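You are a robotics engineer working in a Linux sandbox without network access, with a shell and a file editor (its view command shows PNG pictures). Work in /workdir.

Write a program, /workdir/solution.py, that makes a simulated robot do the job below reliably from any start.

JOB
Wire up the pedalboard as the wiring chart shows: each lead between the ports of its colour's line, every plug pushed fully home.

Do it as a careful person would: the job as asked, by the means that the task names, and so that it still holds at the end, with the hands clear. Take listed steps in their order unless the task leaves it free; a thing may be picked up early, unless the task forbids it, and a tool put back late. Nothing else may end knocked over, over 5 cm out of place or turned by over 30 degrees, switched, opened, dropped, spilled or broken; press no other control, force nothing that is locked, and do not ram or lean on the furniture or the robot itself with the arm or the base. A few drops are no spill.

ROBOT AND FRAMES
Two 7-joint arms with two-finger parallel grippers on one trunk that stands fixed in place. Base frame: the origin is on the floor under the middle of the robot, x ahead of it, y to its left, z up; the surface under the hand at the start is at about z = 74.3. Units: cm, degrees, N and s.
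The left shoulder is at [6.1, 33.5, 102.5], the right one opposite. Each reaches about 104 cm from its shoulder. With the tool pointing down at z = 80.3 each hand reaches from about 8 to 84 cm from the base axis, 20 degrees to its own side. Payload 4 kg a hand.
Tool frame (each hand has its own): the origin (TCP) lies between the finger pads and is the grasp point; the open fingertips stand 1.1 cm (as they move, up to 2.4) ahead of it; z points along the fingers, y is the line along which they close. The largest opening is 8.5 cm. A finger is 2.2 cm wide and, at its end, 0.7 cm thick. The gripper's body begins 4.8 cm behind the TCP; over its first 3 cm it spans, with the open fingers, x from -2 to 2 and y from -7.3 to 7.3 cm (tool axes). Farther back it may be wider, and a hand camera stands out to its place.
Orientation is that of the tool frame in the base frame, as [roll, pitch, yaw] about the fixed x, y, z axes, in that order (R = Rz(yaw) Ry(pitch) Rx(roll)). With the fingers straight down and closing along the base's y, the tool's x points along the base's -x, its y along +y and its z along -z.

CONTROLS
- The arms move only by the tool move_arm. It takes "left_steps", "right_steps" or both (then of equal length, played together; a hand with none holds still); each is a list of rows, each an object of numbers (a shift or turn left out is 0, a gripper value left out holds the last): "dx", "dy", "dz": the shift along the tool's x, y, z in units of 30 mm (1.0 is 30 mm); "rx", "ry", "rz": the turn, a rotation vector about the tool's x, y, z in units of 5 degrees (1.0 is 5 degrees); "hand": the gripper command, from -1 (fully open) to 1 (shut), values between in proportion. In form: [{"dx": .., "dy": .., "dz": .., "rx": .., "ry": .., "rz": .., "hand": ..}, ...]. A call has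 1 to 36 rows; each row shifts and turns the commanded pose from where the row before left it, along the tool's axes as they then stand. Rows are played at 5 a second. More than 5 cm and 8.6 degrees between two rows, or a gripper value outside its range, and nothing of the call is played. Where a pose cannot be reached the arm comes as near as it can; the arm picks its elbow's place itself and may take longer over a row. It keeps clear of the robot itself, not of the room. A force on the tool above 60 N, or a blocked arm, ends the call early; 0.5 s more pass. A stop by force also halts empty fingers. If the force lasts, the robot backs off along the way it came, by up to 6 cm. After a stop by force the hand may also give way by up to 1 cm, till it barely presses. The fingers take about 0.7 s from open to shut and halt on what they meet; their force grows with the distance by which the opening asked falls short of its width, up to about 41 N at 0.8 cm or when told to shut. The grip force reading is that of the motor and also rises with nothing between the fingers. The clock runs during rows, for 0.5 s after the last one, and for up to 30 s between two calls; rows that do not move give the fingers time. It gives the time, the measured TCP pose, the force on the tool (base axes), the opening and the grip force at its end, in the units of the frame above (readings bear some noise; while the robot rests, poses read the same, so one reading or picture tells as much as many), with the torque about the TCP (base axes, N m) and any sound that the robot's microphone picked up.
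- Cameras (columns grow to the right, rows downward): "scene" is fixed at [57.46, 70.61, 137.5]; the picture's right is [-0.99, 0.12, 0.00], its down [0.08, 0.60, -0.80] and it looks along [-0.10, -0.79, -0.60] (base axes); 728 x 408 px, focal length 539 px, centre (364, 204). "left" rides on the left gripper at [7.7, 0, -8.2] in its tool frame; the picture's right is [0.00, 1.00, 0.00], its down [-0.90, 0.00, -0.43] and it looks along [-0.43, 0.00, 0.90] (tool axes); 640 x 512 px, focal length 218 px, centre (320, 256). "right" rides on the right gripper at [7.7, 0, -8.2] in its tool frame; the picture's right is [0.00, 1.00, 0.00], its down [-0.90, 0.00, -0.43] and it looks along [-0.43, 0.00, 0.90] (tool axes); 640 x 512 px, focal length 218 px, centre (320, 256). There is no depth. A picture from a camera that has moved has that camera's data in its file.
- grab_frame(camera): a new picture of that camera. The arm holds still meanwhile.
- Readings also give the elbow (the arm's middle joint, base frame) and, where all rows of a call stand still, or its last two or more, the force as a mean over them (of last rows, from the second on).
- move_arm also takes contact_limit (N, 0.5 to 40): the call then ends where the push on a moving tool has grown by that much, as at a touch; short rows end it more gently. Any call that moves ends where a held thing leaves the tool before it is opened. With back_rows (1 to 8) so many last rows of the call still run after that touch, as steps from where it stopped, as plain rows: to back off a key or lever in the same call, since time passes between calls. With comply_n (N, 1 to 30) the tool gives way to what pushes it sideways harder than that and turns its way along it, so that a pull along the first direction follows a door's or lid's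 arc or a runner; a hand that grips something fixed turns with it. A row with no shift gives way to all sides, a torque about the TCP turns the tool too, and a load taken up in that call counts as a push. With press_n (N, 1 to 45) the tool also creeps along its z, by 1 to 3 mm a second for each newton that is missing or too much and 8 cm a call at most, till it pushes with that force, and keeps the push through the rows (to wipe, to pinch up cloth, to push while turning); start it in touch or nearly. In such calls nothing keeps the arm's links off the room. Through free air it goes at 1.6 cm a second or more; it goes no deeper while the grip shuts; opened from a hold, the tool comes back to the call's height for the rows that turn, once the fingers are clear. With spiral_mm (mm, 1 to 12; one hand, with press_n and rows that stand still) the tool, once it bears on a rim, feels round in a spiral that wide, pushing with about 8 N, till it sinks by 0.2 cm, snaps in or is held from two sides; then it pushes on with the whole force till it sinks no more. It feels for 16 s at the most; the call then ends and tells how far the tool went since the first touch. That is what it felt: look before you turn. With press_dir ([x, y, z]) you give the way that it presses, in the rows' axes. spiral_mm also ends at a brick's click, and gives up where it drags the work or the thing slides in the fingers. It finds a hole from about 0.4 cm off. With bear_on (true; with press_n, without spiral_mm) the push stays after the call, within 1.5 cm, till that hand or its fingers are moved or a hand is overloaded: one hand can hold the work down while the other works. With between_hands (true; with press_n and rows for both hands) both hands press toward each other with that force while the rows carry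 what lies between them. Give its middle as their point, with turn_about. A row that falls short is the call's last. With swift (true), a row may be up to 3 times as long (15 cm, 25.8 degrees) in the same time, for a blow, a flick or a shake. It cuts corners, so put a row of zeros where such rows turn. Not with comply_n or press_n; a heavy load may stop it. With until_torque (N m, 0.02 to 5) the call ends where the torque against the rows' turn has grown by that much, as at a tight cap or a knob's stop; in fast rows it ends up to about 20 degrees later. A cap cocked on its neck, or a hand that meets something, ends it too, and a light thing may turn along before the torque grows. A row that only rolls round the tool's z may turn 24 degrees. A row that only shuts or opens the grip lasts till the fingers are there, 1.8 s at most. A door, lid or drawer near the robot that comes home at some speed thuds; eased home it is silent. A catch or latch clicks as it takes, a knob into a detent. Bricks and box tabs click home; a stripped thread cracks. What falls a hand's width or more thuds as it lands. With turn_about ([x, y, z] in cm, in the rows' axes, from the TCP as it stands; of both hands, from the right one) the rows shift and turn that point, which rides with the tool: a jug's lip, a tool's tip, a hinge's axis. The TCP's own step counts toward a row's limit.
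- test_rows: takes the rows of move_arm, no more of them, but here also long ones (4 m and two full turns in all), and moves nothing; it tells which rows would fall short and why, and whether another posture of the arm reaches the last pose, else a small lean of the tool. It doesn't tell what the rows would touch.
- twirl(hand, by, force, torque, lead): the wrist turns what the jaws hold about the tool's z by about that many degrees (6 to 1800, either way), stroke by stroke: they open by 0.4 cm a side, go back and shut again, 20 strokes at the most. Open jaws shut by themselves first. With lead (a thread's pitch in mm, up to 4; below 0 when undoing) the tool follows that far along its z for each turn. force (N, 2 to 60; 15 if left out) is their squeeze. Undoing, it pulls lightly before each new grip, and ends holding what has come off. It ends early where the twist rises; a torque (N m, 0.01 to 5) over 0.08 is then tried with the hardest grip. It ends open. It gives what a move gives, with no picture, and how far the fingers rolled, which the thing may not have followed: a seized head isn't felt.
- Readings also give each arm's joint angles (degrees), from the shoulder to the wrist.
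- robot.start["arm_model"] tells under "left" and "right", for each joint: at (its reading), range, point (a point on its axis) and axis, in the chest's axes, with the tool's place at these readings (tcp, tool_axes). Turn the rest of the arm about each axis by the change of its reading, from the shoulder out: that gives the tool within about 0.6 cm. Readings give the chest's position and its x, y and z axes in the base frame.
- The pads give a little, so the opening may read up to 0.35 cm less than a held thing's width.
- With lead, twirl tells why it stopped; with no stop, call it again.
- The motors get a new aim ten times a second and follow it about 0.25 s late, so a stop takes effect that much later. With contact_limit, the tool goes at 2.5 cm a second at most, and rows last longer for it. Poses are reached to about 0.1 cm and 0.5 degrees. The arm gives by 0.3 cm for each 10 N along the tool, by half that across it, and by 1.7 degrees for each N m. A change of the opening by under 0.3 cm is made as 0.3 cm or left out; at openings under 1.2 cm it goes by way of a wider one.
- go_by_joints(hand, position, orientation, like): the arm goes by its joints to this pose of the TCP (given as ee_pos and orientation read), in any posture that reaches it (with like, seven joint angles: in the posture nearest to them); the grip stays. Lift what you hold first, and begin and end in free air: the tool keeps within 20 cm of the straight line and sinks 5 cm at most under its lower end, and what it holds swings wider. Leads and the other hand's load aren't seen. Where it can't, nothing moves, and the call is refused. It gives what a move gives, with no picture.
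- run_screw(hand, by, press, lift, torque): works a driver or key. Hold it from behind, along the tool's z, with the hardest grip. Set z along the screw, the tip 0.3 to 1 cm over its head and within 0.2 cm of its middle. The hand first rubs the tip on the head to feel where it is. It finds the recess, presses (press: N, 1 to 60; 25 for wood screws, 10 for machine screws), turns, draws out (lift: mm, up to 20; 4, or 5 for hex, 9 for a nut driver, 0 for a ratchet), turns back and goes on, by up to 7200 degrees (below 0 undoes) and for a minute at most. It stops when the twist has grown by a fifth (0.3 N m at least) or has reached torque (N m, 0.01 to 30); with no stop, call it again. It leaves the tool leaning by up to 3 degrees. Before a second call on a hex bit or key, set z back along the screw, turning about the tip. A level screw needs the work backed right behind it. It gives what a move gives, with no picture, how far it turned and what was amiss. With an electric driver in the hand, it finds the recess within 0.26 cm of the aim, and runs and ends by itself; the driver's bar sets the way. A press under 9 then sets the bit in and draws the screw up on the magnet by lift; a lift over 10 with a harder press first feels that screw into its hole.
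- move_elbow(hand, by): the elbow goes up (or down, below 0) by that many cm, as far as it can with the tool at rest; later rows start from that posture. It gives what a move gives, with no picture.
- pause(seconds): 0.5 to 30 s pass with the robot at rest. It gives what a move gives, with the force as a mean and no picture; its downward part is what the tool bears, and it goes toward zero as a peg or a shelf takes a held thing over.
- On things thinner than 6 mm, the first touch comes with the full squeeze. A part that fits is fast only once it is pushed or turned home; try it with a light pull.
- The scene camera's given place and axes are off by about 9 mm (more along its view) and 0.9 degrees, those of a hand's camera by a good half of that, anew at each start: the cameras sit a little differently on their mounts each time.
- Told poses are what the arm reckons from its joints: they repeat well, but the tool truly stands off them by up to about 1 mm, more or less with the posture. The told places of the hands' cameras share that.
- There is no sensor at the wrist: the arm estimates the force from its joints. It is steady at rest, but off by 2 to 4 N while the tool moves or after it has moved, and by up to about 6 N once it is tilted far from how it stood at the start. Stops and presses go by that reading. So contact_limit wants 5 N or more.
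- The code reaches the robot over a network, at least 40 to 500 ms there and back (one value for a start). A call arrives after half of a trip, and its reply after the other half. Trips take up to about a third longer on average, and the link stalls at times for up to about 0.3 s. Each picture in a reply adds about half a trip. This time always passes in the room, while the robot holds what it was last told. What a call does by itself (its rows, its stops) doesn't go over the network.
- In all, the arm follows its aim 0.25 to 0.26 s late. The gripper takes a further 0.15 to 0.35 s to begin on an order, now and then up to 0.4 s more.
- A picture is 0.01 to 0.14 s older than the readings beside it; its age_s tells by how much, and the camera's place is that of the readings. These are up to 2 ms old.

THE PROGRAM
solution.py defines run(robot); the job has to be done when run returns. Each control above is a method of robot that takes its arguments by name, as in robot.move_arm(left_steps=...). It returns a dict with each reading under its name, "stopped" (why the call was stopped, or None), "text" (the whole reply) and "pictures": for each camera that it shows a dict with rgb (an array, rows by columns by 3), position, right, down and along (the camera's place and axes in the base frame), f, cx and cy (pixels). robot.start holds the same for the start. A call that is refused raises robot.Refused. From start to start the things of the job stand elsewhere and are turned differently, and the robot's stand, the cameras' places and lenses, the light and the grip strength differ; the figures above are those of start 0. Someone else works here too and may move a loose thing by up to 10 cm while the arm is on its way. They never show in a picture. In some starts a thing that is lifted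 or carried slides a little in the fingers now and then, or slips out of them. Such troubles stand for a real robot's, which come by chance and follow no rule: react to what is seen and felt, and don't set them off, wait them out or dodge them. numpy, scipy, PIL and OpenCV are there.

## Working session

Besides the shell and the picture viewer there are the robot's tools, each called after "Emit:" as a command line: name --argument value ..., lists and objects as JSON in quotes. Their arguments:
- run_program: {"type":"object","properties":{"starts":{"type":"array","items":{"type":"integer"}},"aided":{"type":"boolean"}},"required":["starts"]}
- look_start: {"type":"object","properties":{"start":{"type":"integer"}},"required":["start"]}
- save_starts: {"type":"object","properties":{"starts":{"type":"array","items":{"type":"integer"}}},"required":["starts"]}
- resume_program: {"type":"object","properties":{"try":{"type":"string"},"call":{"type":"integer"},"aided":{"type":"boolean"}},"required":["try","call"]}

Start 0 reads:
time: 0.0
left_ee_pos: [44.53, 11.46, 108.26]
left_orientation: [180.0, 0.0, -180.0]
left_force: [0.0, 0.0, 0.0]
left_wrist_torque: [0.0, 0.0, 0.0]
left_finger_gap: 8.52
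left_grip_force: 0.0
left_joint angles: [11.4, 19.9, -26.1, 77.5, 8.7, 84.5, 143.0]
left_elbow: [19.91, 30.8, 142.11]
right_ee_pos: [48.96, -30.53, 105.98]
right_orientation: [-180.0, 0.1, -180.0]
right_force: [0.0, 0.0, 0.0]
right_wrist_torque: [0.0, 0.0, 0.0]
right_finger_gap: 8.52
right_grip_force: 0.0
right_joint angles: [-38.2, 31.3, -69.6, 82.5, 29.2, 86.0, 149.6]
right_elbow: [22.2, -46.9, 138.79]
chest position: [-0.01, 0.0, 102.48]
chest axes: [[1.0, 0.0, 0.0], [0.0, 1.0, 0.0], [0.0, 0.0, 1.0]]
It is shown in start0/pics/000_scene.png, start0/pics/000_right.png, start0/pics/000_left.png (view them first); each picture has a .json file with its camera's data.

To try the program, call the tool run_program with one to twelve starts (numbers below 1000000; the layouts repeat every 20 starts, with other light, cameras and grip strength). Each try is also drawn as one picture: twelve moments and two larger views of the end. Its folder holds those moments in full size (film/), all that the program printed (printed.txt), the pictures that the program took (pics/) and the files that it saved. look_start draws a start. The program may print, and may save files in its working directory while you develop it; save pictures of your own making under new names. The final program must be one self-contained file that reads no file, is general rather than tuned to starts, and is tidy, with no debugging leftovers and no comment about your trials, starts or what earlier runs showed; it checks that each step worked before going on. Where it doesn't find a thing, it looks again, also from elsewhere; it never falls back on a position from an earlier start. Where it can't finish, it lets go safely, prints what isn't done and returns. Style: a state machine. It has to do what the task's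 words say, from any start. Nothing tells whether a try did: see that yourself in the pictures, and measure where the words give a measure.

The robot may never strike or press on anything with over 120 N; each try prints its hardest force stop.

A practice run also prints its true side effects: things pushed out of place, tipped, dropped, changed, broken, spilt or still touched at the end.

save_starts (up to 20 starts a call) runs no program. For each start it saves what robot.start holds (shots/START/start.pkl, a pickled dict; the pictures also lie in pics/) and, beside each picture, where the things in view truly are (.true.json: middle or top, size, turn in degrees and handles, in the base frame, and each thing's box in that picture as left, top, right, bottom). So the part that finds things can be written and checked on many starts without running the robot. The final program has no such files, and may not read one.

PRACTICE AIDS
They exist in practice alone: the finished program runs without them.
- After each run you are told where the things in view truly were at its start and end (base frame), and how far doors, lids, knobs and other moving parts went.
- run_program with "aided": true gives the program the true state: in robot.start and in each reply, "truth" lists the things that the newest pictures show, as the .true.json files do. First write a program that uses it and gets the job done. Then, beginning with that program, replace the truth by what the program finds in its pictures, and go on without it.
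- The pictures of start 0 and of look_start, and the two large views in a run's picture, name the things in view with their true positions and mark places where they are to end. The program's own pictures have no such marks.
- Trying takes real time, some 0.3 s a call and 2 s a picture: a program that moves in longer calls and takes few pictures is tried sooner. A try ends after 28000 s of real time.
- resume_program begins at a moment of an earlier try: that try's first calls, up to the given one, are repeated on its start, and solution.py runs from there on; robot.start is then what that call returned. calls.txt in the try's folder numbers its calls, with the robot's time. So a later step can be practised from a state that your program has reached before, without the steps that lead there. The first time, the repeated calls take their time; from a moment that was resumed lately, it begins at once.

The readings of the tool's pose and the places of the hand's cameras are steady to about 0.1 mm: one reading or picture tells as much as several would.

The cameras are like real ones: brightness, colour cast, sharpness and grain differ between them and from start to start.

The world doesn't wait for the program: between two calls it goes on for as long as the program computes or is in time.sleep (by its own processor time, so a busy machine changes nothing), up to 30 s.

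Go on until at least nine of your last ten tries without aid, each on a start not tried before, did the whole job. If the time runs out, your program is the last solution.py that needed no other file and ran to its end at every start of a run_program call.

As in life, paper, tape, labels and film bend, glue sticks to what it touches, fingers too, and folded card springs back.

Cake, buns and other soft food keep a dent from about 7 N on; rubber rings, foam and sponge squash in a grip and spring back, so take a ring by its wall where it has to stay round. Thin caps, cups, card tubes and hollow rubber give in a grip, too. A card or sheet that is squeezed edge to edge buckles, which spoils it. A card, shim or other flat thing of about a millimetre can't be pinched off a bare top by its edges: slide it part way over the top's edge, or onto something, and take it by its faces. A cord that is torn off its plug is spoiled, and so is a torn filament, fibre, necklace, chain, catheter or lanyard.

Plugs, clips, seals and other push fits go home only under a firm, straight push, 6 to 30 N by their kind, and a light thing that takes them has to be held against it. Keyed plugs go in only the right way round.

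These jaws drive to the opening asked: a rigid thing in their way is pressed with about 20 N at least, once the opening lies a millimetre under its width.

```bash
cd /workdir; ls -laR . | head -50; cat start0/pics/*.json; nproc; free -g; python3 -c "import cv2, numpy, scipy; print(cv2.__version__, numpy.__version__, scipy.__version__)"; python3 --version
```

```text
.:
total 16
drwxr-xr-x  4 agent agent 4096 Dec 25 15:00 .
drwxr-xr-x 22 root  root  4096 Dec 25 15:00 ..
drwxr-xr-x  2 agent agent 4096 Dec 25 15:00 pics
drwxr-xr-x  3 agent agent 4096 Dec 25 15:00 start0

./pics:
total 8
drwxr-xr-x 2 agent agent 4096 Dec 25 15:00 .
drwxr-xr-x 4 agent agent 4096 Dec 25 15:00 ..

./start0:
total 12
drwxr-xr-x 3 agent agent 4096 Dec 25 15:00 .
drwxr-xr-x 4 agent agent 4096 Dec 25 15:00 ..
drwxr-xr-x 2 agent agent 4096 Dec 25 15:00 pics

./start0/pics:
total 1204
drwxr-xr-x 2 agent agent   4096 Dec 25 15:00 .
drwxr-xr-x 3 agent agent   4096 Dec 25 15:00 ..
-rw-r--r-- 1 agent agent    194 Jan  1  1970 000_left.json
-rw-r--r-- 1 agent agent 366520 Jan  1  1970 000_left.png
-rw-r--r-- 1 agent agent    193 Jan  1  1970 000_right.json
-rw-r--r-- 1 agent agent 397730 Jan  1  1970 000_right.png
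-rw-r--r-- 1 agent agent    195 Jan  1  1970 000_scene.json
-rw-r--r-- 1 agent agent 440862 Jan  1  1970 000_scene.png
{"position": [36.89, 11.46, 116.37], "right": [-0.0015, 1.0, -0.0002], "down": [0.9027, 0.0014, 0.4302], "along": [0.4302, 0.0005, -0.9027], "f": 218.3, "cx": 320.0, "cy": 256.0, "age_s": 0.029}{"position": [41.27, -30.5, 114.18], "right": [-0.0006, 1.0, 0.0005], "down": [0.9025, 0.0004, 0.4308], "along": [0.4308, 0.0008, -0.9025], "f": 218.3, "cx": 320.0, "cy": 256.0, "age_s": 0.039}{"position": [57.46, 70.61, 137.5], "right": [-0.9922, 0.1249, 0.0], "down": [0.0754, 0.5988, -0.7973], "along": [-0.0996, -0.7911, -0.6035], "f": 539.2, "cx": 364.0, "cy": 204.0, "age_s": 0.016}2
               total        used        free      shared  buff/cache   available
Mem:               3           0           3           0           0           3
Swap:              0           0           0
4.12.0 2.3.5 1.16.1
Python 3.13.15
```

View /workdir/start0/pics/000_scene.png

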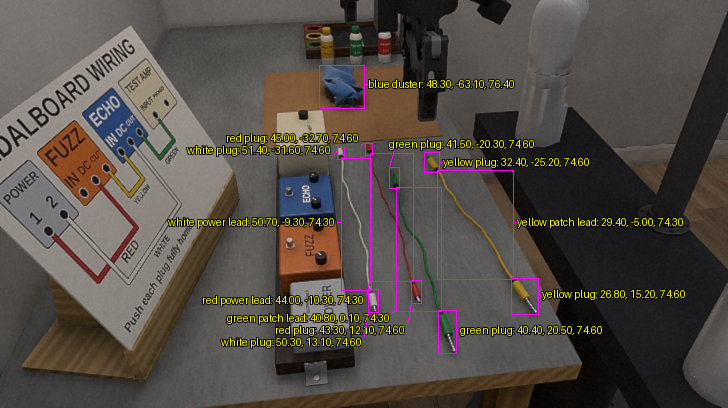

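View /workdir/start0/pics/000_right.png

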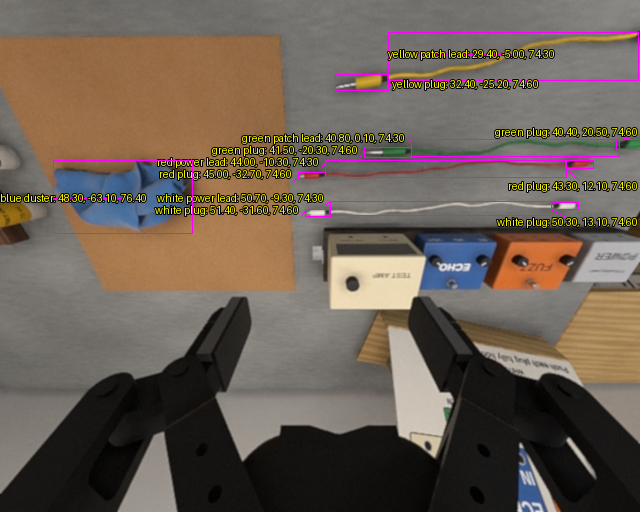

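View /workdir/start0/pics/000_left.png

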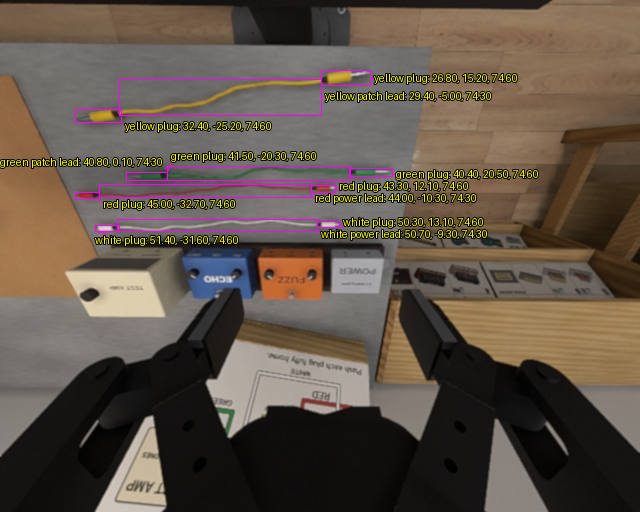

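Emit:
save_starts --starts '[0,1,2,3,4,5,6,7,8,9,10,11,12,13,14,15,16,17,18,19]'

```text
shots/0: start.pkl, pics/000_scene.true.json, pics/000_right.true.json, pics/000_left.true.json
shots/1: start.pkl, pics/000_scene.true.json, pics/000_right.true.json, pics/000_left.true.json
shots/2: start.pkl, pics/000_scene.true.json, pics/000_right.true.json, pics/000_left.true.json
shots/3: start.pkl, pics/000_scene.true.json, pics/000_right.true.json, pics/000_left.true.json
shots/4: start.pkl, pics/000_scene.true.json, pics/000_right.true.json, pics/000_left.true.json
shots/5: start.pkl, pics/000_scene.true.json, pics/000_right.true.json, pics/000_left.true.json
shots/6: start.pkl, pics/000_scene.true.json, pics/000_right.true.json, pics/000_left.true.json
shots/7: start.pkl, pics/000_scene.true.json, pics/000_right.true.json, pics/000_left.true.json
shots/8: start.pkl, pics/000_scene.true.json, pics/000_right.true.json, pics/000_left.true.json
shots/9: start.pkl, pics/000_scene.true.json, pics/000_right.true.json, pics/000_left.true.json
shots/10: start.pkl, pics/000_scene.true.json, pics/000_right.true.json, pics/000_left.true.json
shots/11: start.pkl, pics/000_scene.true.json, pics/000_right.true.json, pics/000_left.true.json
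shots/12: start.pkl, pics/000_scene.true.json, pics/000_right.true.json, pics/000_left.true.json
shots/13: start.pkl, pics/000_scene.true.json, pics/000_right.true.json, pics/000_left.true.json
shots/14: start.pkl, pics/000_scene.true.json, pics/000_right.true.json, pics/000_left.true.json
shots/15: start.pkl, pics/000_scene.true.json, pics/000_right.true.json, pics/000_left.true.json
shots/16: start.pkl, pics/000_scene.true.json, pics/000_right.true.json, pics/000_left.true.json
shots/17: start.pkl, pics/000_scene.true.json, pics/000_right.true.json, pics/000_left.true.json
shots/18: start.pkl, pics/000_scene.true.json, pics/000_right.true.json, pics/000_left.true.json
shots/19: start.pkl, pics/000_scene.true.json, pics/000_right.true.json, pics/000_left.true.json
```

```bash
cd /workdir; ls -R shots/0; cat shots/0/pics/000_scene.true.json; echo; python3 -c "
import pickle
s=pickle.load(open('shots/0/start.pkl','rb'))
for k,v in s.items():
    if k=='pictures':
        for c,p in v.items(): print(c,{a:(b if a!='rgb' else b.shape) for a,b in p.items()})
    else: print(k,repr(v))
"
python3 -c "
from PIL import Image
for g in range(2):
  W=Image.new('RGB',(728*3,408*4))
  for i in range(10):
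    W.paste(Image.open(f'shots/{g*10+i}/pics/000_scene.png'),((i%3)*728,(i//3)*408))
  W.save(f'/tmp/m{g}.png')
"
```

```text
shots/0:
pics
start.pkl

shots/0/pics:
000_left.json
000_left.png
000_left.true.json
000_right.json
000_right.png
000_right.true.json
000_scene.json
000_scene.png
000_scene.true.json
{"time_s": 0.0, "things": [{"name": "yellow patch lead", "centre": [29.4, -5.0, 74.3], "corners": [[27.3, 11.6, 74.6], [31.9, -21.5, 74.6], [31.9, -21.5, 74.6], [27.3, 11.6, 74.6]], "top_z": 74.7, "box": [437, 170, 513, 279]}, {"name": "yellow plug", "centre": [26.8, 15.2, 74.6], "size": [1.3, 1.4, 7.4], "yaw": 15.0, "tilt": 90, "foot_top_z": [74.0, 75.3], "box": [511, 278, 538, 314]}, {"name": "yellow plug", "centre": [32.4, -25.2, 74.6], "size": [1.3, 1.4, 7.4], "yaw": 28.0, "tilt": 90, "foot_top_z": [74.0, 75.3], "box": [424, 152, 439, 172]}, {"name": "green patch lead", "centre": [40.8, 0.1, 74.3], "corners": [[40.5, 16.8, 74.6], [41.4, -16.6, 74.6], [41.4, -16.6, 74.6], [40.5, 16.8, 74.6]], "top_z": 74.7, "box": [396, 187, 441, 311]}, {"name": "green plug", "centre": [40.4, 20.5, 74.6], "size": [1.3, 1.4, 7.4], "yaw": 12.0, "tilt": 90, "foot_top_z": [74.0, 75.3], "box": [438, 310, 456, 353]}, {"name": "green plug", "centre": [41.5, -20.3, 74.6], "size": [1.3, 1.4, 7.4], "yaw": 8.0, "tilt": 90, "foot_top_z": [74.0, 75.3], "box": [389, 167, 399, 188]}, {"name": "red power lead", "centre": [44.0, -10.3, 74.3], "corners": [[43.4, 9.9, 74.6], [45.0, -30.5, 74.6], [45.0, -30.5, 74.6], [43.4, 9.9, 74.6]], "top_z": 74.6, "box": [370, 153, 413, 281]}, {"name": "red plug", "centre": [43.3, 12.1, 74.6], "size": [1.1, 1.2, 4.4], "yaw": 74.0, "tilt": 90, "foot_top_z": [74.0, 75.1], "box": [411, 280, 421, 303]}, {"name": "red plug", "centre": [45.0, -32.7, 74.6], "size": [1.1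, 1.2, 4.4], "yaw": 13.0, "tilt": 90, "foot_top_z": [74.0, 75.1], "box": [365, 143, 372, 155]}, {"name": "white power lead", "centre": [50.7, -9.3, 74.3], "corners": [[50.4, 10.9, 74.6], [51.4, -29.5, 74.6], [51.4, -29.5, 74.6], [50.4, 10.9, 74.6]], "top_z": 74.6, "box": [341, 158, 371, 290]}, {"name": "white plug", "centre": [50.3, 13.1, 74.6], "size": [1.1, 1.2, 4.4], "yaw": 15.0, "tilt": 90, "foot_top_z": [74.0, 75.1], "box": [368, 289, 378, 312]}, {"name": "white plug", "centre": [51.4, -31.6, 74.6], "size": [1.1, 1.2, 4.4], "yaw": 9.0, "tilt": 90, "foot_top_z": [74.0, 75.1], "box": [337, 147, 344, 159]}, {"name": "blue duster", "centre": [48.3, -63.1, 76.4], "corners": [[44.3, -54.4, 77.6], [43.9, -74.5, 74.7], [48.4, -77.0, 74.4], [50.5, -54.5, 74.4]], "top_z": 79.7, "own_corners": [[52.3, -61.2, 74.4], [45.9, -53.4, 74.4], [54.6, -62.8, 76.7], [44.5, -74.9, 74.4]], "lies_open": 0.22, "box": [319, 65, 364, 108]}]}
stopped None
text 'time: 0.0\nleft_ee_pos: [44.53, 11.46, 108.26]\nleft_orientation: [180.0, 0.0, -180.0]\nleft_force: [0.0, 0.0, 0.0]\nleft_wrist_torque: [0.0, 0.0, 0.0]\nleft_finger_gap: 8.52\nleft_grip_force: 0.0\nleft_joint angles: [11.4, 19.9, -26.1, 77.5, 8.7, 84.5, 143.0]\nleft_elbow: [19.91, 30.8, 142.11]\nright_ee_pos: [48.96, -30.53, 105.98]\nright_orientation: [-180.0, 0.1, -180.0]\nright_force: [0.0, 0.0, 0.0]\nright_wrist_torque: [0.0, 0.0, 0.0]\nright_finger_gap: 8.52\nright_grip_force: 0.0\nright_joint angles: [-38.2, 31.3, -69.6, 82.5, 29.2, 86.0, 149.6]\nright_elbow: [22.2, -46.9, 138.79]\nchest position: [-0.01, 0.0, 102.48]\nchest axes: [[1.0, 0.0, 0.0], [0.0, 1.0, 0.0], [0.0, 0.0, 1.0]]'
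time 0.0
left_ee_pos [44.53, 11.46, 108.26]
left_orientation [180.0, 0.0, -180.0]
left_force [0.0, 0.0, 0.0]
left_wrist_torque [0.0, 0.0, 0.0]
left_finger_gap 8.52
left_grip_force 0.0
left_joint angles [11.4, 19.9, -26.1, 77.5, 8.7, 84.5, 143.0]
left_elbow [19.91, 30.8, 142.11]
right_ee_pos [48.96, -30.53, 105.98]
right_orientation [-180.0, 0.1, -180.0]
right_force [0.0, 0.0, 0.0]
right_wrist_torque [0.0, 0.0, 0.0]
right_finger_gap 8.52
right_grip_force 0.0
right_joint angles [-38.2, 31.3, -69.6, 82.5, 29.2, 86.0, 149.6]
right_elbow [22.2, -46.9, 138.79]
chest position [-0.01, 0.0, 102.48]
chest axes [[1.0, 0.0, 0.0], [0.0, 1.0, 0.0], [0.0, 0.0, 1.0]]
scene {'position': array([ 57.46,  70.61, 137.5 ]), 'right': array([-0.9922,  0.1249,  0.    ]), 'down': array([ 0.0754,  0.5988, -0.7973]), 'along': array([-0.0996, -0.7911, -0.6035]), 'f': 539.2, 'cx': 364.0, 'cy': 204.0, 'age_s': 0.016, 'rgb': (408, 728, 3)}
right {'position': array([ 41.27, -30.5 , 114.18]), 'right': array([-6.e-04,  1.e+00,  5.e-04]), 'down': array([9.025e-01, 4.000e-04, 4.308e-01]), 'along': array([ 4.308e-01,  8.000e-04, -9.025e-01]), 'f': 218.3, 'cx': 320.0, 'cy': 256.0, 'age_s': 0.039, 'rgb': (512, 640, 3)}
left {'position': array([ 36.89,  11.46, 116.37]), 'right': array([-1.5e-03,  1.0e+00, -2.0e-04]), 'down': array([0.9027, 0.0014, 0.4302]), 'along': array([ 4.302e-01,  5.000e-04, -9.027e-01]), 'f': 218.3, 'cx': 320.0, 'cy': 256.0, 'age_s': 0.029, 'rgb': (512, 640, 3)}
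arm_model {'left': {'at': [11.37, 19.93, -26.12, 77.53, 8.69, 84.49, 143.03], 'range': [[-175.0, 175.0], [-126.0, 126.0], [-175.0, 175.0], [2.0, 145.0], [-175.0, 175.0], [-117.0, 117.0], [-175.0, 175.0]], 'point': [[6.0, 33.0, -12.84], [6.11, 33.53, 0.0], [13.26, 32.74, 19.78], [19.92, 30.81, 39.65], [36.13, 17.83, 37.75], [44.55, 11.48, 36.73], [44.54, 11.47, 19.99]], 'axis': [[0.0, 0.0, -1.0], [0.1972, 0.9804, 0.0], [0.3343, -0.0672, 0.9401], [0.5828, 0.7986, -0.1501], [0.7954, -0.5985, -0.0959], [0.6013, 0.7991, 0.0003], [0.0002, 0.0002, -1.0]], 'slides': [False, False, False, False, False, False, False], 'tcp': [44.54, 11.47, 5.78], 'tool_axes': [[-1.0, -0.0002, -0.0002], [-0.0002, 1.0, 0.0002], [0.0002, 0.0002, -1.0]]}, 'right': {'at': [-38.22, 31.26, -69.56, 82.5, 29.18, 86.03, 149.56], 'range': [[-175.0, 175.0], [-126.0, 126.0], [-175.0, 175.0], [2.0, 145.0], [-175.0, 175.0], [-117.0, 117.0], [-175.0, 175.0]], 'point': [[6.0, -33.0, -12.84], [5.67, -33.42, 0.0], [13.85, -40.68, 17.98], [22.16, -46.94, 36.28], [39.84, -35.92, 35.17], [48.94, -30.56, 34.45], [48.95, -30.54, 17.7]], 'axis': [[0.0, 0.0, 1.0], [0.6186, 0.7857, 0.0], [-0.4077, 0.321, -0.8548], [-0.4133, 0.7699, 0.4862], [-0.8605, -0.5049, 0.0681], [-0.5061, 0.8625, -0.0002], [-0.0011, -0.0004, 1.0]], 'slides': [False, False, False, False, False, False, False], 'tcp': [48.96, -30.53, 3.5], 'tool_axes': [[-1.0, 0.0005, -0.0011], [0.0005, 1.0, 0.0004], [0.0011, 0.0004, -1.0]]}}
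```

View /tmp/m0.png

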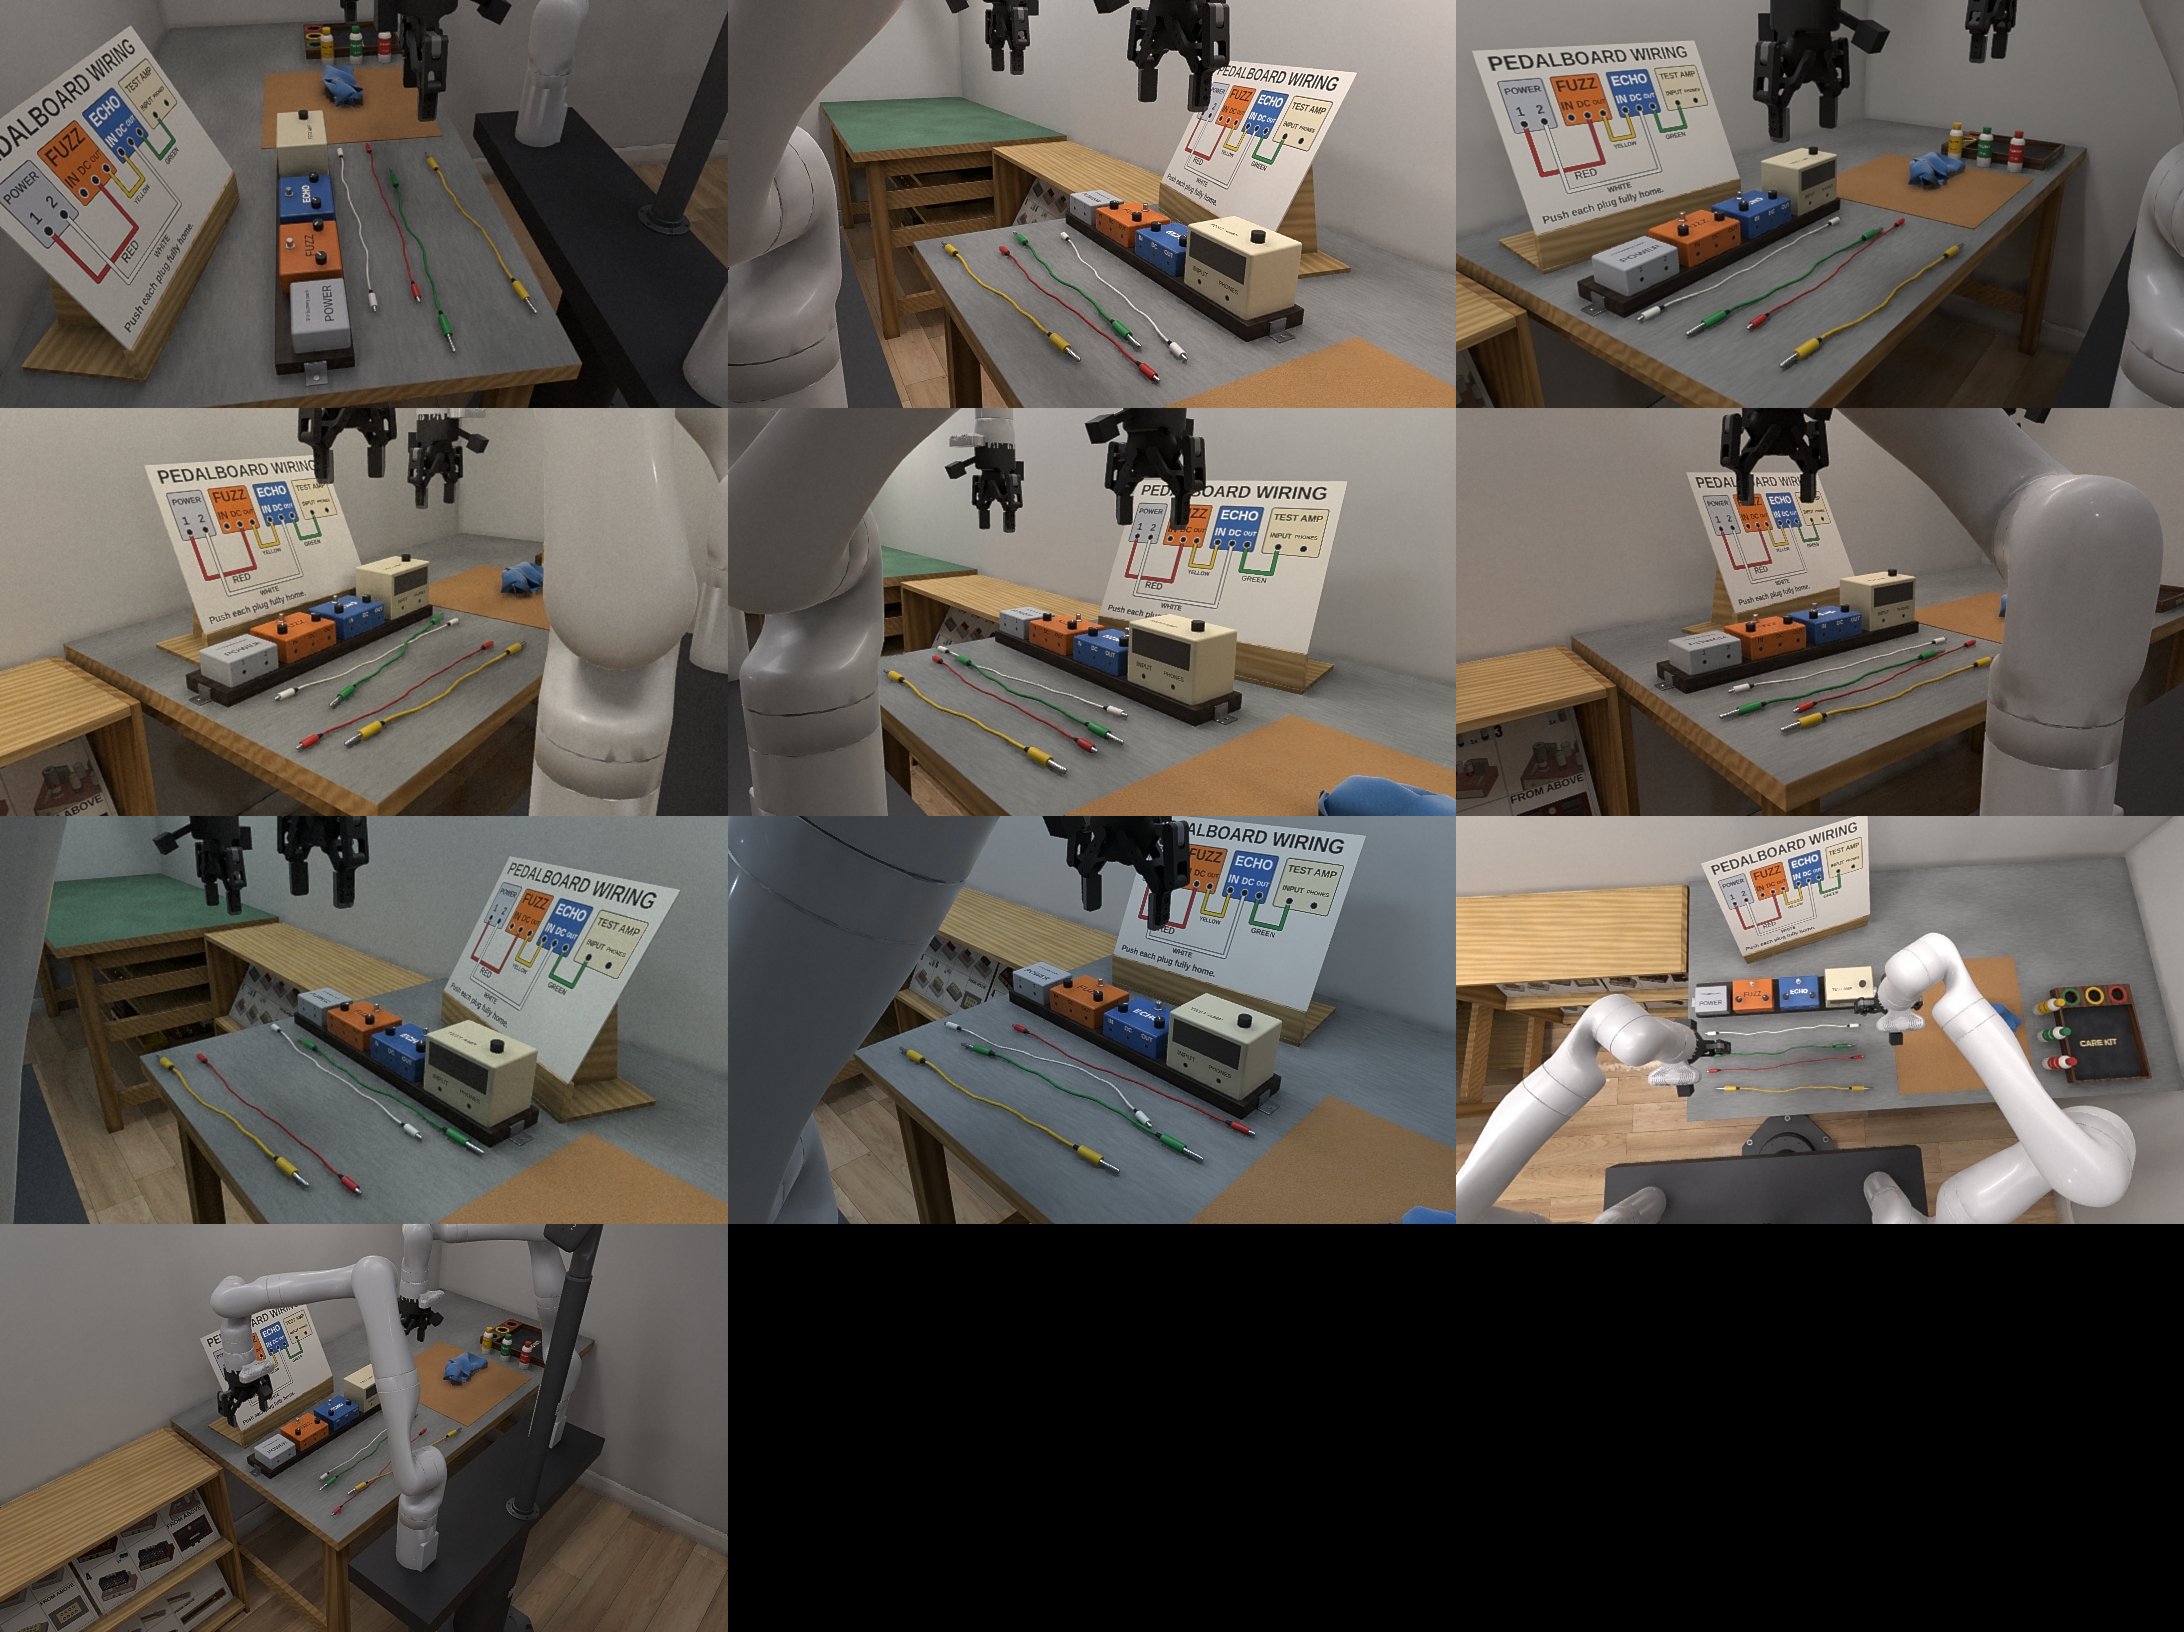

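View /tmp/m1.png

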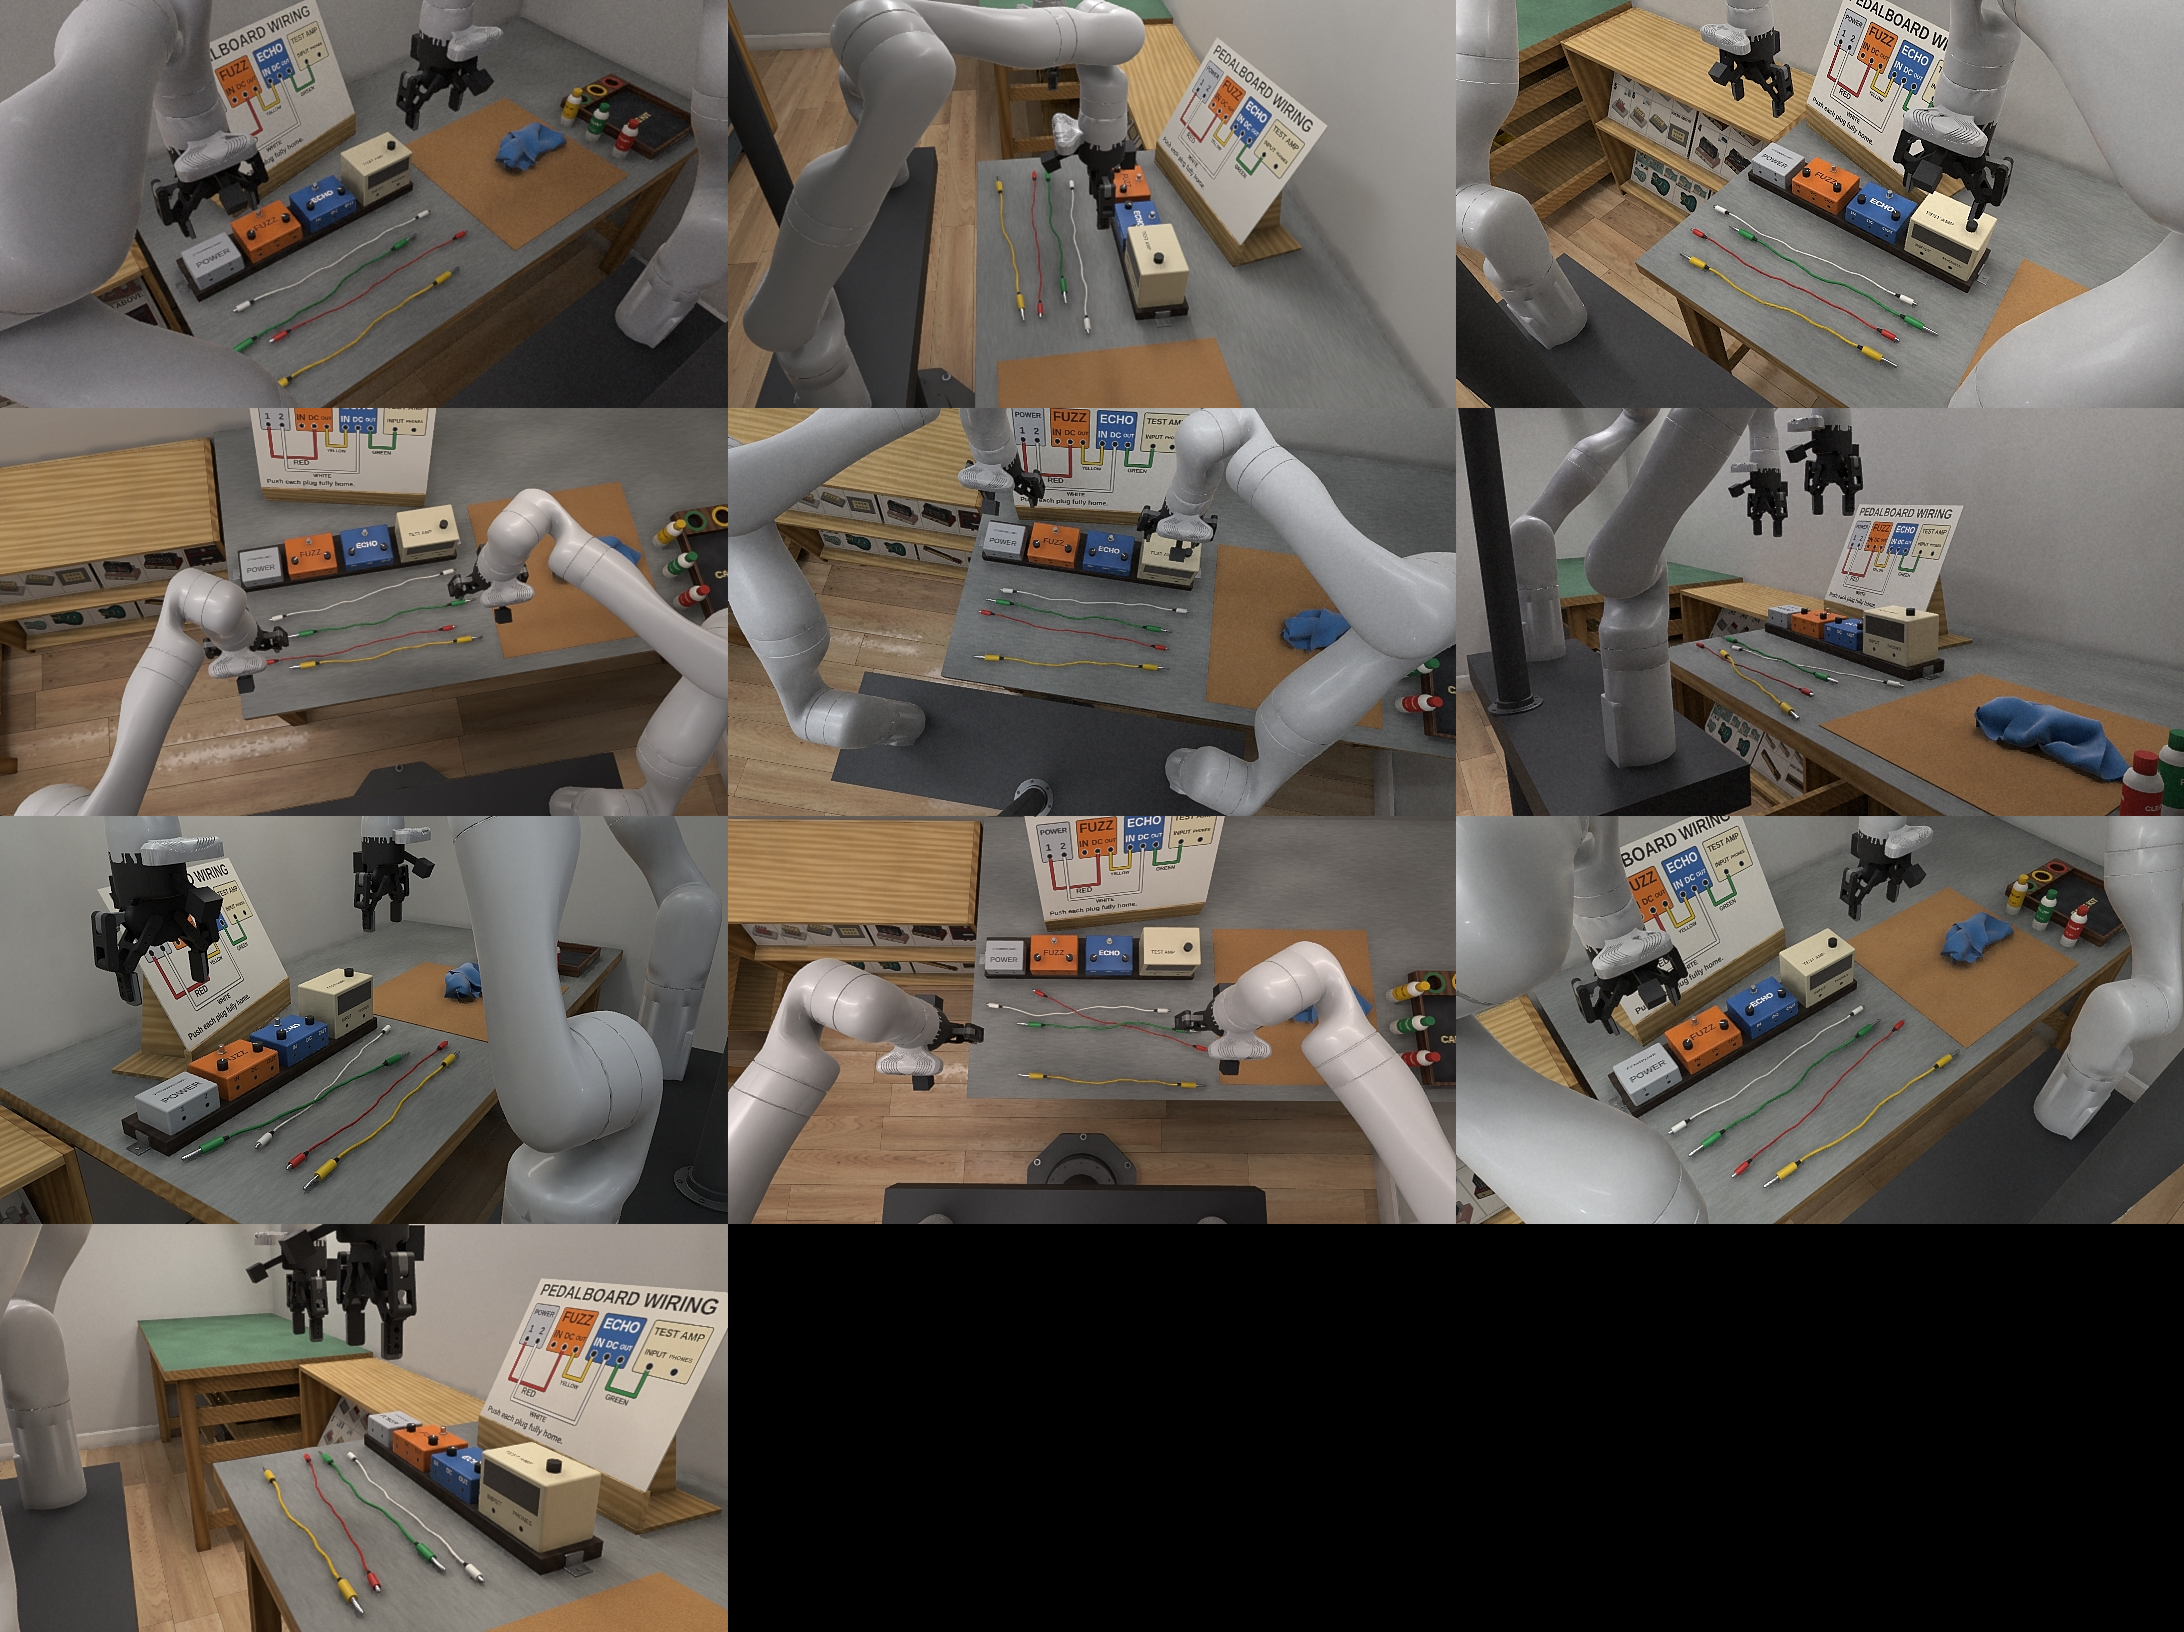

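```bash
cd /workdir; python3 -c "
import json,pickle
for i in range(20):
    s=pickle.load(open(f'shots/{i}/start.pkl','rb'))
    th={}
    for c in ['scene','left','right']:
        for t in json.load(open(f'shots/{i}/pics/000_{c}.true.json'))['things']:
            th[(t['name'],tuple(t['centre']))]=t
    print(i,s['left_ee_pos'],s['left_orientation'],s['right_ee_pos'],s['right_orientation'],s['chest position'],[s['pictures'][c]['f'] for c in ['left','right']], s['pictures']['left']['rgb'].shape)
    print('    ',' '.join(f'{k[0][0]}{k[1]}'.replace(' ','') for k,t in th.items() if 'plug' in k[0]), set(k[0] for k in th if 'plug' not in k[0] and 'lead' not in k[0]))
"
python3 -c "
from PIL import Image
W=Image.new('RGB',(480*4,300*5))
for i in range(20):
    W.paste(Image.open(f'shots/{i}/pics/000_left.png').crop((0,0,480,300)),((i%4)*480,(i//4)*300))
W.save(f'/tmp/m0.png')
"
```

```text
0 [44.53, 11.46, 108.26] [180.0, 0.0, -180.0] [48.96, -30.53, 105.98] [-180.0, 0.1, -180.0] [-0.01, 0.0, 102.48] [218.3, 218.3] (512, 640, 3)
     y(26.8,15.2,74.6) y(32.4,-25.2,74.6) g(40.4,20.5,74.6) g(41.5,-20.3,74.6) r(43.3,12.1,74.6) r(45.0,-32.7,74.6) w(50.3,13.1,74.6) w(51.4,-31.6,74.6) {'blue duster'}
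1 [43.55, 14.71, 107.76] [-180.0, -0.1, -180.0] [46.32, -28.42, 106.97] [180.0, 0.1, 180.0] [-0.01, 0.01, 102.47] [218.3, 218.3] (512, 640, 3)
     y(33.0,19.5,74.6) y(36.9,-21.1,74.6) g(46.8,18.9,74.6) g(45.8,-21.9,74.6) r(41.7,14.1,74.6) r(43.5,-30.6,74.6) w(55.1,15.9,74.6) w(49.5,-28.5,74.6) set()
2 [45.9, 29.03, 102.57] [-179.9, 0.1, -180.0] [37.27, -4.94, 108.87] [-180.0, 0.0, -180.0] [0.0, -0.0, 102.48] [218.3, 218.3] (512, 640, 3)
     y(44.3,32.2,74.6) y(40.9,-8.5,74.6) g(58.6,34.0,74.6) g(56.5,-6.7,74.6) r(53.5,29.8,74.6) r(55.0,-15.0,74.6) w(66.9,36.9,74.6) w(65.9,-7.8,74.6) set()
3 [40.47, 21.81, 108.48] [-180.0, 0.0, -179.9] [52.31, -14.76, 100.71] [179.9, 0.0, -179.9] [-0.0, -0.01, 102.47] [218.3, 218.3] (512, 640, 3)
     y(38.1,23.2,74.6) y(36.0,-17.5,74.6) g(47.9,16.8,74.6) g(56.6,-23.1,74.6) r(42.5,29.2,74.6) r(40.7,-15.5,74.6) w(55.2,21.6,74.6) w(52.7,-23.0,74.6) {'wiring chart'}
4 [51.38, 17.61, 99.14] [-179.9, 0.0, -179.8] [46.57, -27.87, 102.9] [-179.9, 0.0, -179.8] [0.01, 0.0, 102.48] [218.3, 218.3] (512, 640, 3)
     y(28.8,14.1,74.6) y(31.8,-26.6,74.6) g(42.1,15.6,74.6) g(42.2,-25.3,74.6) r(38.6,18.3,74.6) r(38.2,-26.5,74.6) w(42.2,23.7,74.6) w(48.5,-20.6,74.6) {'wiring chart', 'blue duster'}
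5 [46.15, 28.65, 104.82] [-180.0, 0.0, 180.0] [44.13, -12.91, 106.42] [-180.0, 0.0, 180.0] [0.01, -0.01, 102.46] [218.3, 218.3] (512, 640, 3)
     y(43.3,27.5,74.6) y(42.5,-13.3,74.6) g(52.3,31.5,74.6) g(51.5,-9.2,74.6) r(47.5,24.1,74.6) r(51.2,-20.5,74.6) w(59.8,27.2,74.6) w(56.3,-17.4,74.6) set()
6 [47.72, 26.0, 102.89] [180.0, 0.1, 180.0] [45.12, -8.78, 109.9] [-180.0, 0.0, 180.0] [-0.01, 0.01, 102.48] [218.3, 218.3] (512, 640, 3)
     y(35.9,31.5,74.6) y(39.3,-9.2,74.6) g(60.8,23.1,74.6) g(62.1,-17.6,74.6) r(41.9,29.0,74.6) r(44.1,-15.6,74.6) w(59.4,33.3,74.6) w(57.9,-11.4,74.6) set()
7 [44.62, 11.03, 105.81] [-180.0, 0.1, -180.0] [46.78, -27.7, 107.43] [180.0, 0.0, 180.0] [-0.0, 0.0, 102.47] [218.3, 218.3] (512, 640, 3)
     y(39.4,13.7,74.6) y(43.5,-26.9,74.6) g(48.5,7.4,74.6) g(53.0,-33.1,74.6) r(58.3,7.9,74.6) r(62.3,-36.6,74.6) w(49.9,17.7,74.6) w(54.2,-25.6,74.6) set()
8 [45.25, 8.41, 102.85] [-179.9, 0.1, 180.0] [52.83, -33.79, 100.69] [-180.0, 0.1, 180.0] [0.0, -0.0, 102.49] [218.3, 218.3] (512, 640, 3)
     y(37.1,10.6,74.6) y(34.6,-30.1,74.6) g(47.4,14.7,74.6) g(47.9,-26.1,74.6) r(42.6,14.8,74.6) r(44.1,-29.9,74.6) w(54.3,15.2,74.6) w(54.1,-29.5,74.6) {'blue duster'}
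9 [49.61, 46.83, 103.37] [-179.9, -0.1, -179.9] [37.58, -1.56, 108.84] [180.0, 0.0, -180.0] [0.01, 0.02, 102.48] [218.3, 218.3] (512, 640, 3)
     y(33.0,25.2,74.7) y(28.2,-15.3,74.6) g(40.5,29.4,74.6) g(42.8,-11.3,74.6) r(31.0,35.6,74.6) r(35.9,-8.9,74.6) w(43.6,28.4,74.6) w(46.3,-16.3,74.6) set()
10 [46.38, 28.27, 107.41] [179.9, 0.1, 179.9] [45.02, -9.38, 109.91] [-180.0, 0.0, 179.9] [-0.0, -0.01, 102.48] [218.3, 218.3] (512, 640, 3)
     y(35.3,31.1,74.6) y(35.6,-9.7,74.6) g(45.6,32.5,74.6) g(47.7,-8.2,74.6) r(43.5,25.1,74.6) r(42.1,-19.7,74.6) w(53.4,27.7,74.6) w(51.6,-17.0,74.6) set()
11 [48.11, 33.49, 100.47] [-180.0, 0.0, -179.8] [51.66, -16.66, 101.83] [-180.0, 0.0, -179.9] [0.0, -0.01, 102.47] [218.3, 218.3] (512, 640, 3)
     y(33.6,26.1,74.6) y(37.1,-14.5,74.6) g(46.2,29.6,74.6) g(46.1,-11.2,74.6) r(42.8,29.1,74.6) r(40.8,-15.6,74.6) w(52.0,24.1,74.6) w(49.7,-20.6,74.6) {'blue duster'}
12 [50.38, 20.32, 102.05] [180.0, 0.0, -180.0] [41.75, -19.28, 107.67] [-180.0, 0.1, 180.0] [0.02, 0.01, 102.49] [218.3, 218.3] (512, 640, 3)
     y(29.8,22.8,74.6) y(33.0,-17.9,74.6) g(41.0,19.7,74.6) g(42.7,-21.1,74.6) r(35.6,27.2,74.6) r(37.8,-17.5,74.6) w(43.4,28.0,74.6) w(46.2,-16.7,74.6) {'wiring chart'}
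13 [46.19, 28.57, 105.28] [180.0, -0.1, 180.0] [51.43, -17.55, 102.35] [180.0, 0.0, -180.0] [0.01, 0.01, 102.48] [218.3, 218.3] (512, 640, 3)
     y(48.3,21.9,74.6) y(48.2,-18.9,74.6) g(56.2,21.3,74.6) g(57.7,-19.5,74.6) r(50.6,30.1,74.6) r(51.7,-14.6,74.6) w(61.4,26.8,74.6) w(66.2,-17.7,74.6) set()
14 [52.85, 12.85, 101.85] [-180.0, 0.2, 180.0] [50.31, -20.49, 99.18] [180.0, 0.0, 180.0] [0.01, -0.01, 102.49] [218.3, 218.3] (512, 640, 3)
     y(24.2,17.3,74.6) y(28.1,-23.3,74.6) g(38.7,17.7,74.6) g(37.8,-23.1,74.6) r(35.3,20.4,74.6) r(33.3,-24.3,74.6) w(42.0,16.2,74.6) w(43.6,-28.5,74.6) {'wiring chart'}
15 [53.84, 7.39, 102.46] [-179.9, 0.1, -179.9] [47.72, -26.05, 108.37] [-180.0, 0.0, 180.0] [-0.01, -0.01, 102.48] [218.3, 218.3] (512, 640, 3)
     y(39.4,5.5,74.7) y(31.1,-34.5,74.6) g(46.7,16.5,74.6) g(46.9,-24.4,74.6) r(38.5,16.2,74.6) r(39.1,-28.5,74.6) w(44.0,7.6,74.6) w(55.0,-35.7,74.6) {'wiring chart'}
16 [51.52, 35.66, 102.28] [180.0, 0.0, -179.9] [52.91, -12.41, 100.09] [-180.0, 0.0, -180.0] [-0.0, -0.0, 102.48] [218.3, 218.3] (512, 640, 3)
     y(38.3,25.9,74.6) y(39.0,-14.9,74.6) g(56.0,30.6,74.6) g(47.7,-9.3,74.6) r(43.0,25.4,74.6) r(43.0,-19.3,74.6) w(50.3,24.3,74.6) w(56.8,-20.0,74.6) {'wiring chart'}
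17 [49.42, 22.56, 104.03] [180.0, 0.0, -180.0] [52.27, -26.15, 102.05] [180.0, 0.0, 180.0] [-0.02, 0.01, 102.48] [218.3, 218.3] (512, 640, 3)
     y(43.8,11.4,74.6) y(41.8,-29.4,74.6) g(57.0,12.2,74.6) g(55.7,-28.4,74.6) r(65.4,10.2,74.6) r(51.1,-32.1,74.6) w(62.0,22.1,74.6) w(61.0,-22.3,74.6) set()
18 [49.61, 22.14, 102.67] [-179.9, -0.1, -179.8] [49.41, -22.84, 101.4] [180.0, 0.1, -180.0] [0.0, -0.01, 102.47] [218.3, 218.3] (512, 640, 3)
     y(28.6,14.7,74.6) y(27.6,-26.1,74.6) g(41.7,21.7,74.6) g(43.7,-19.0,74.6) r(33.8,19.5,74.6) r(40.2,-24.8,74.6) w(47.7,24.0,74.6) w(49.0,-20.8,74.6) {'wiring chart', 'blue duster'}
19 [48.98, 23.57, 100.8] [-180.0, 0.0, -179.9] [44.12, -13.12, 104.84] [-180.0, 0.0, -180.0] [0.0, -0.02, 102.49] [218.3, 218.3] (512, 640, 3)
     y(41.2,26.0,74.6) y(40.3,-14.8,74.6) g(53.8,29.6,74.6) g(53.5,-11.2,74.6) r(50.5,31.1,74.6) r(44.1,-13.2,74.6) w(58.8,27.8,74.6) w(56.7,-16.9,74.6) set()
```

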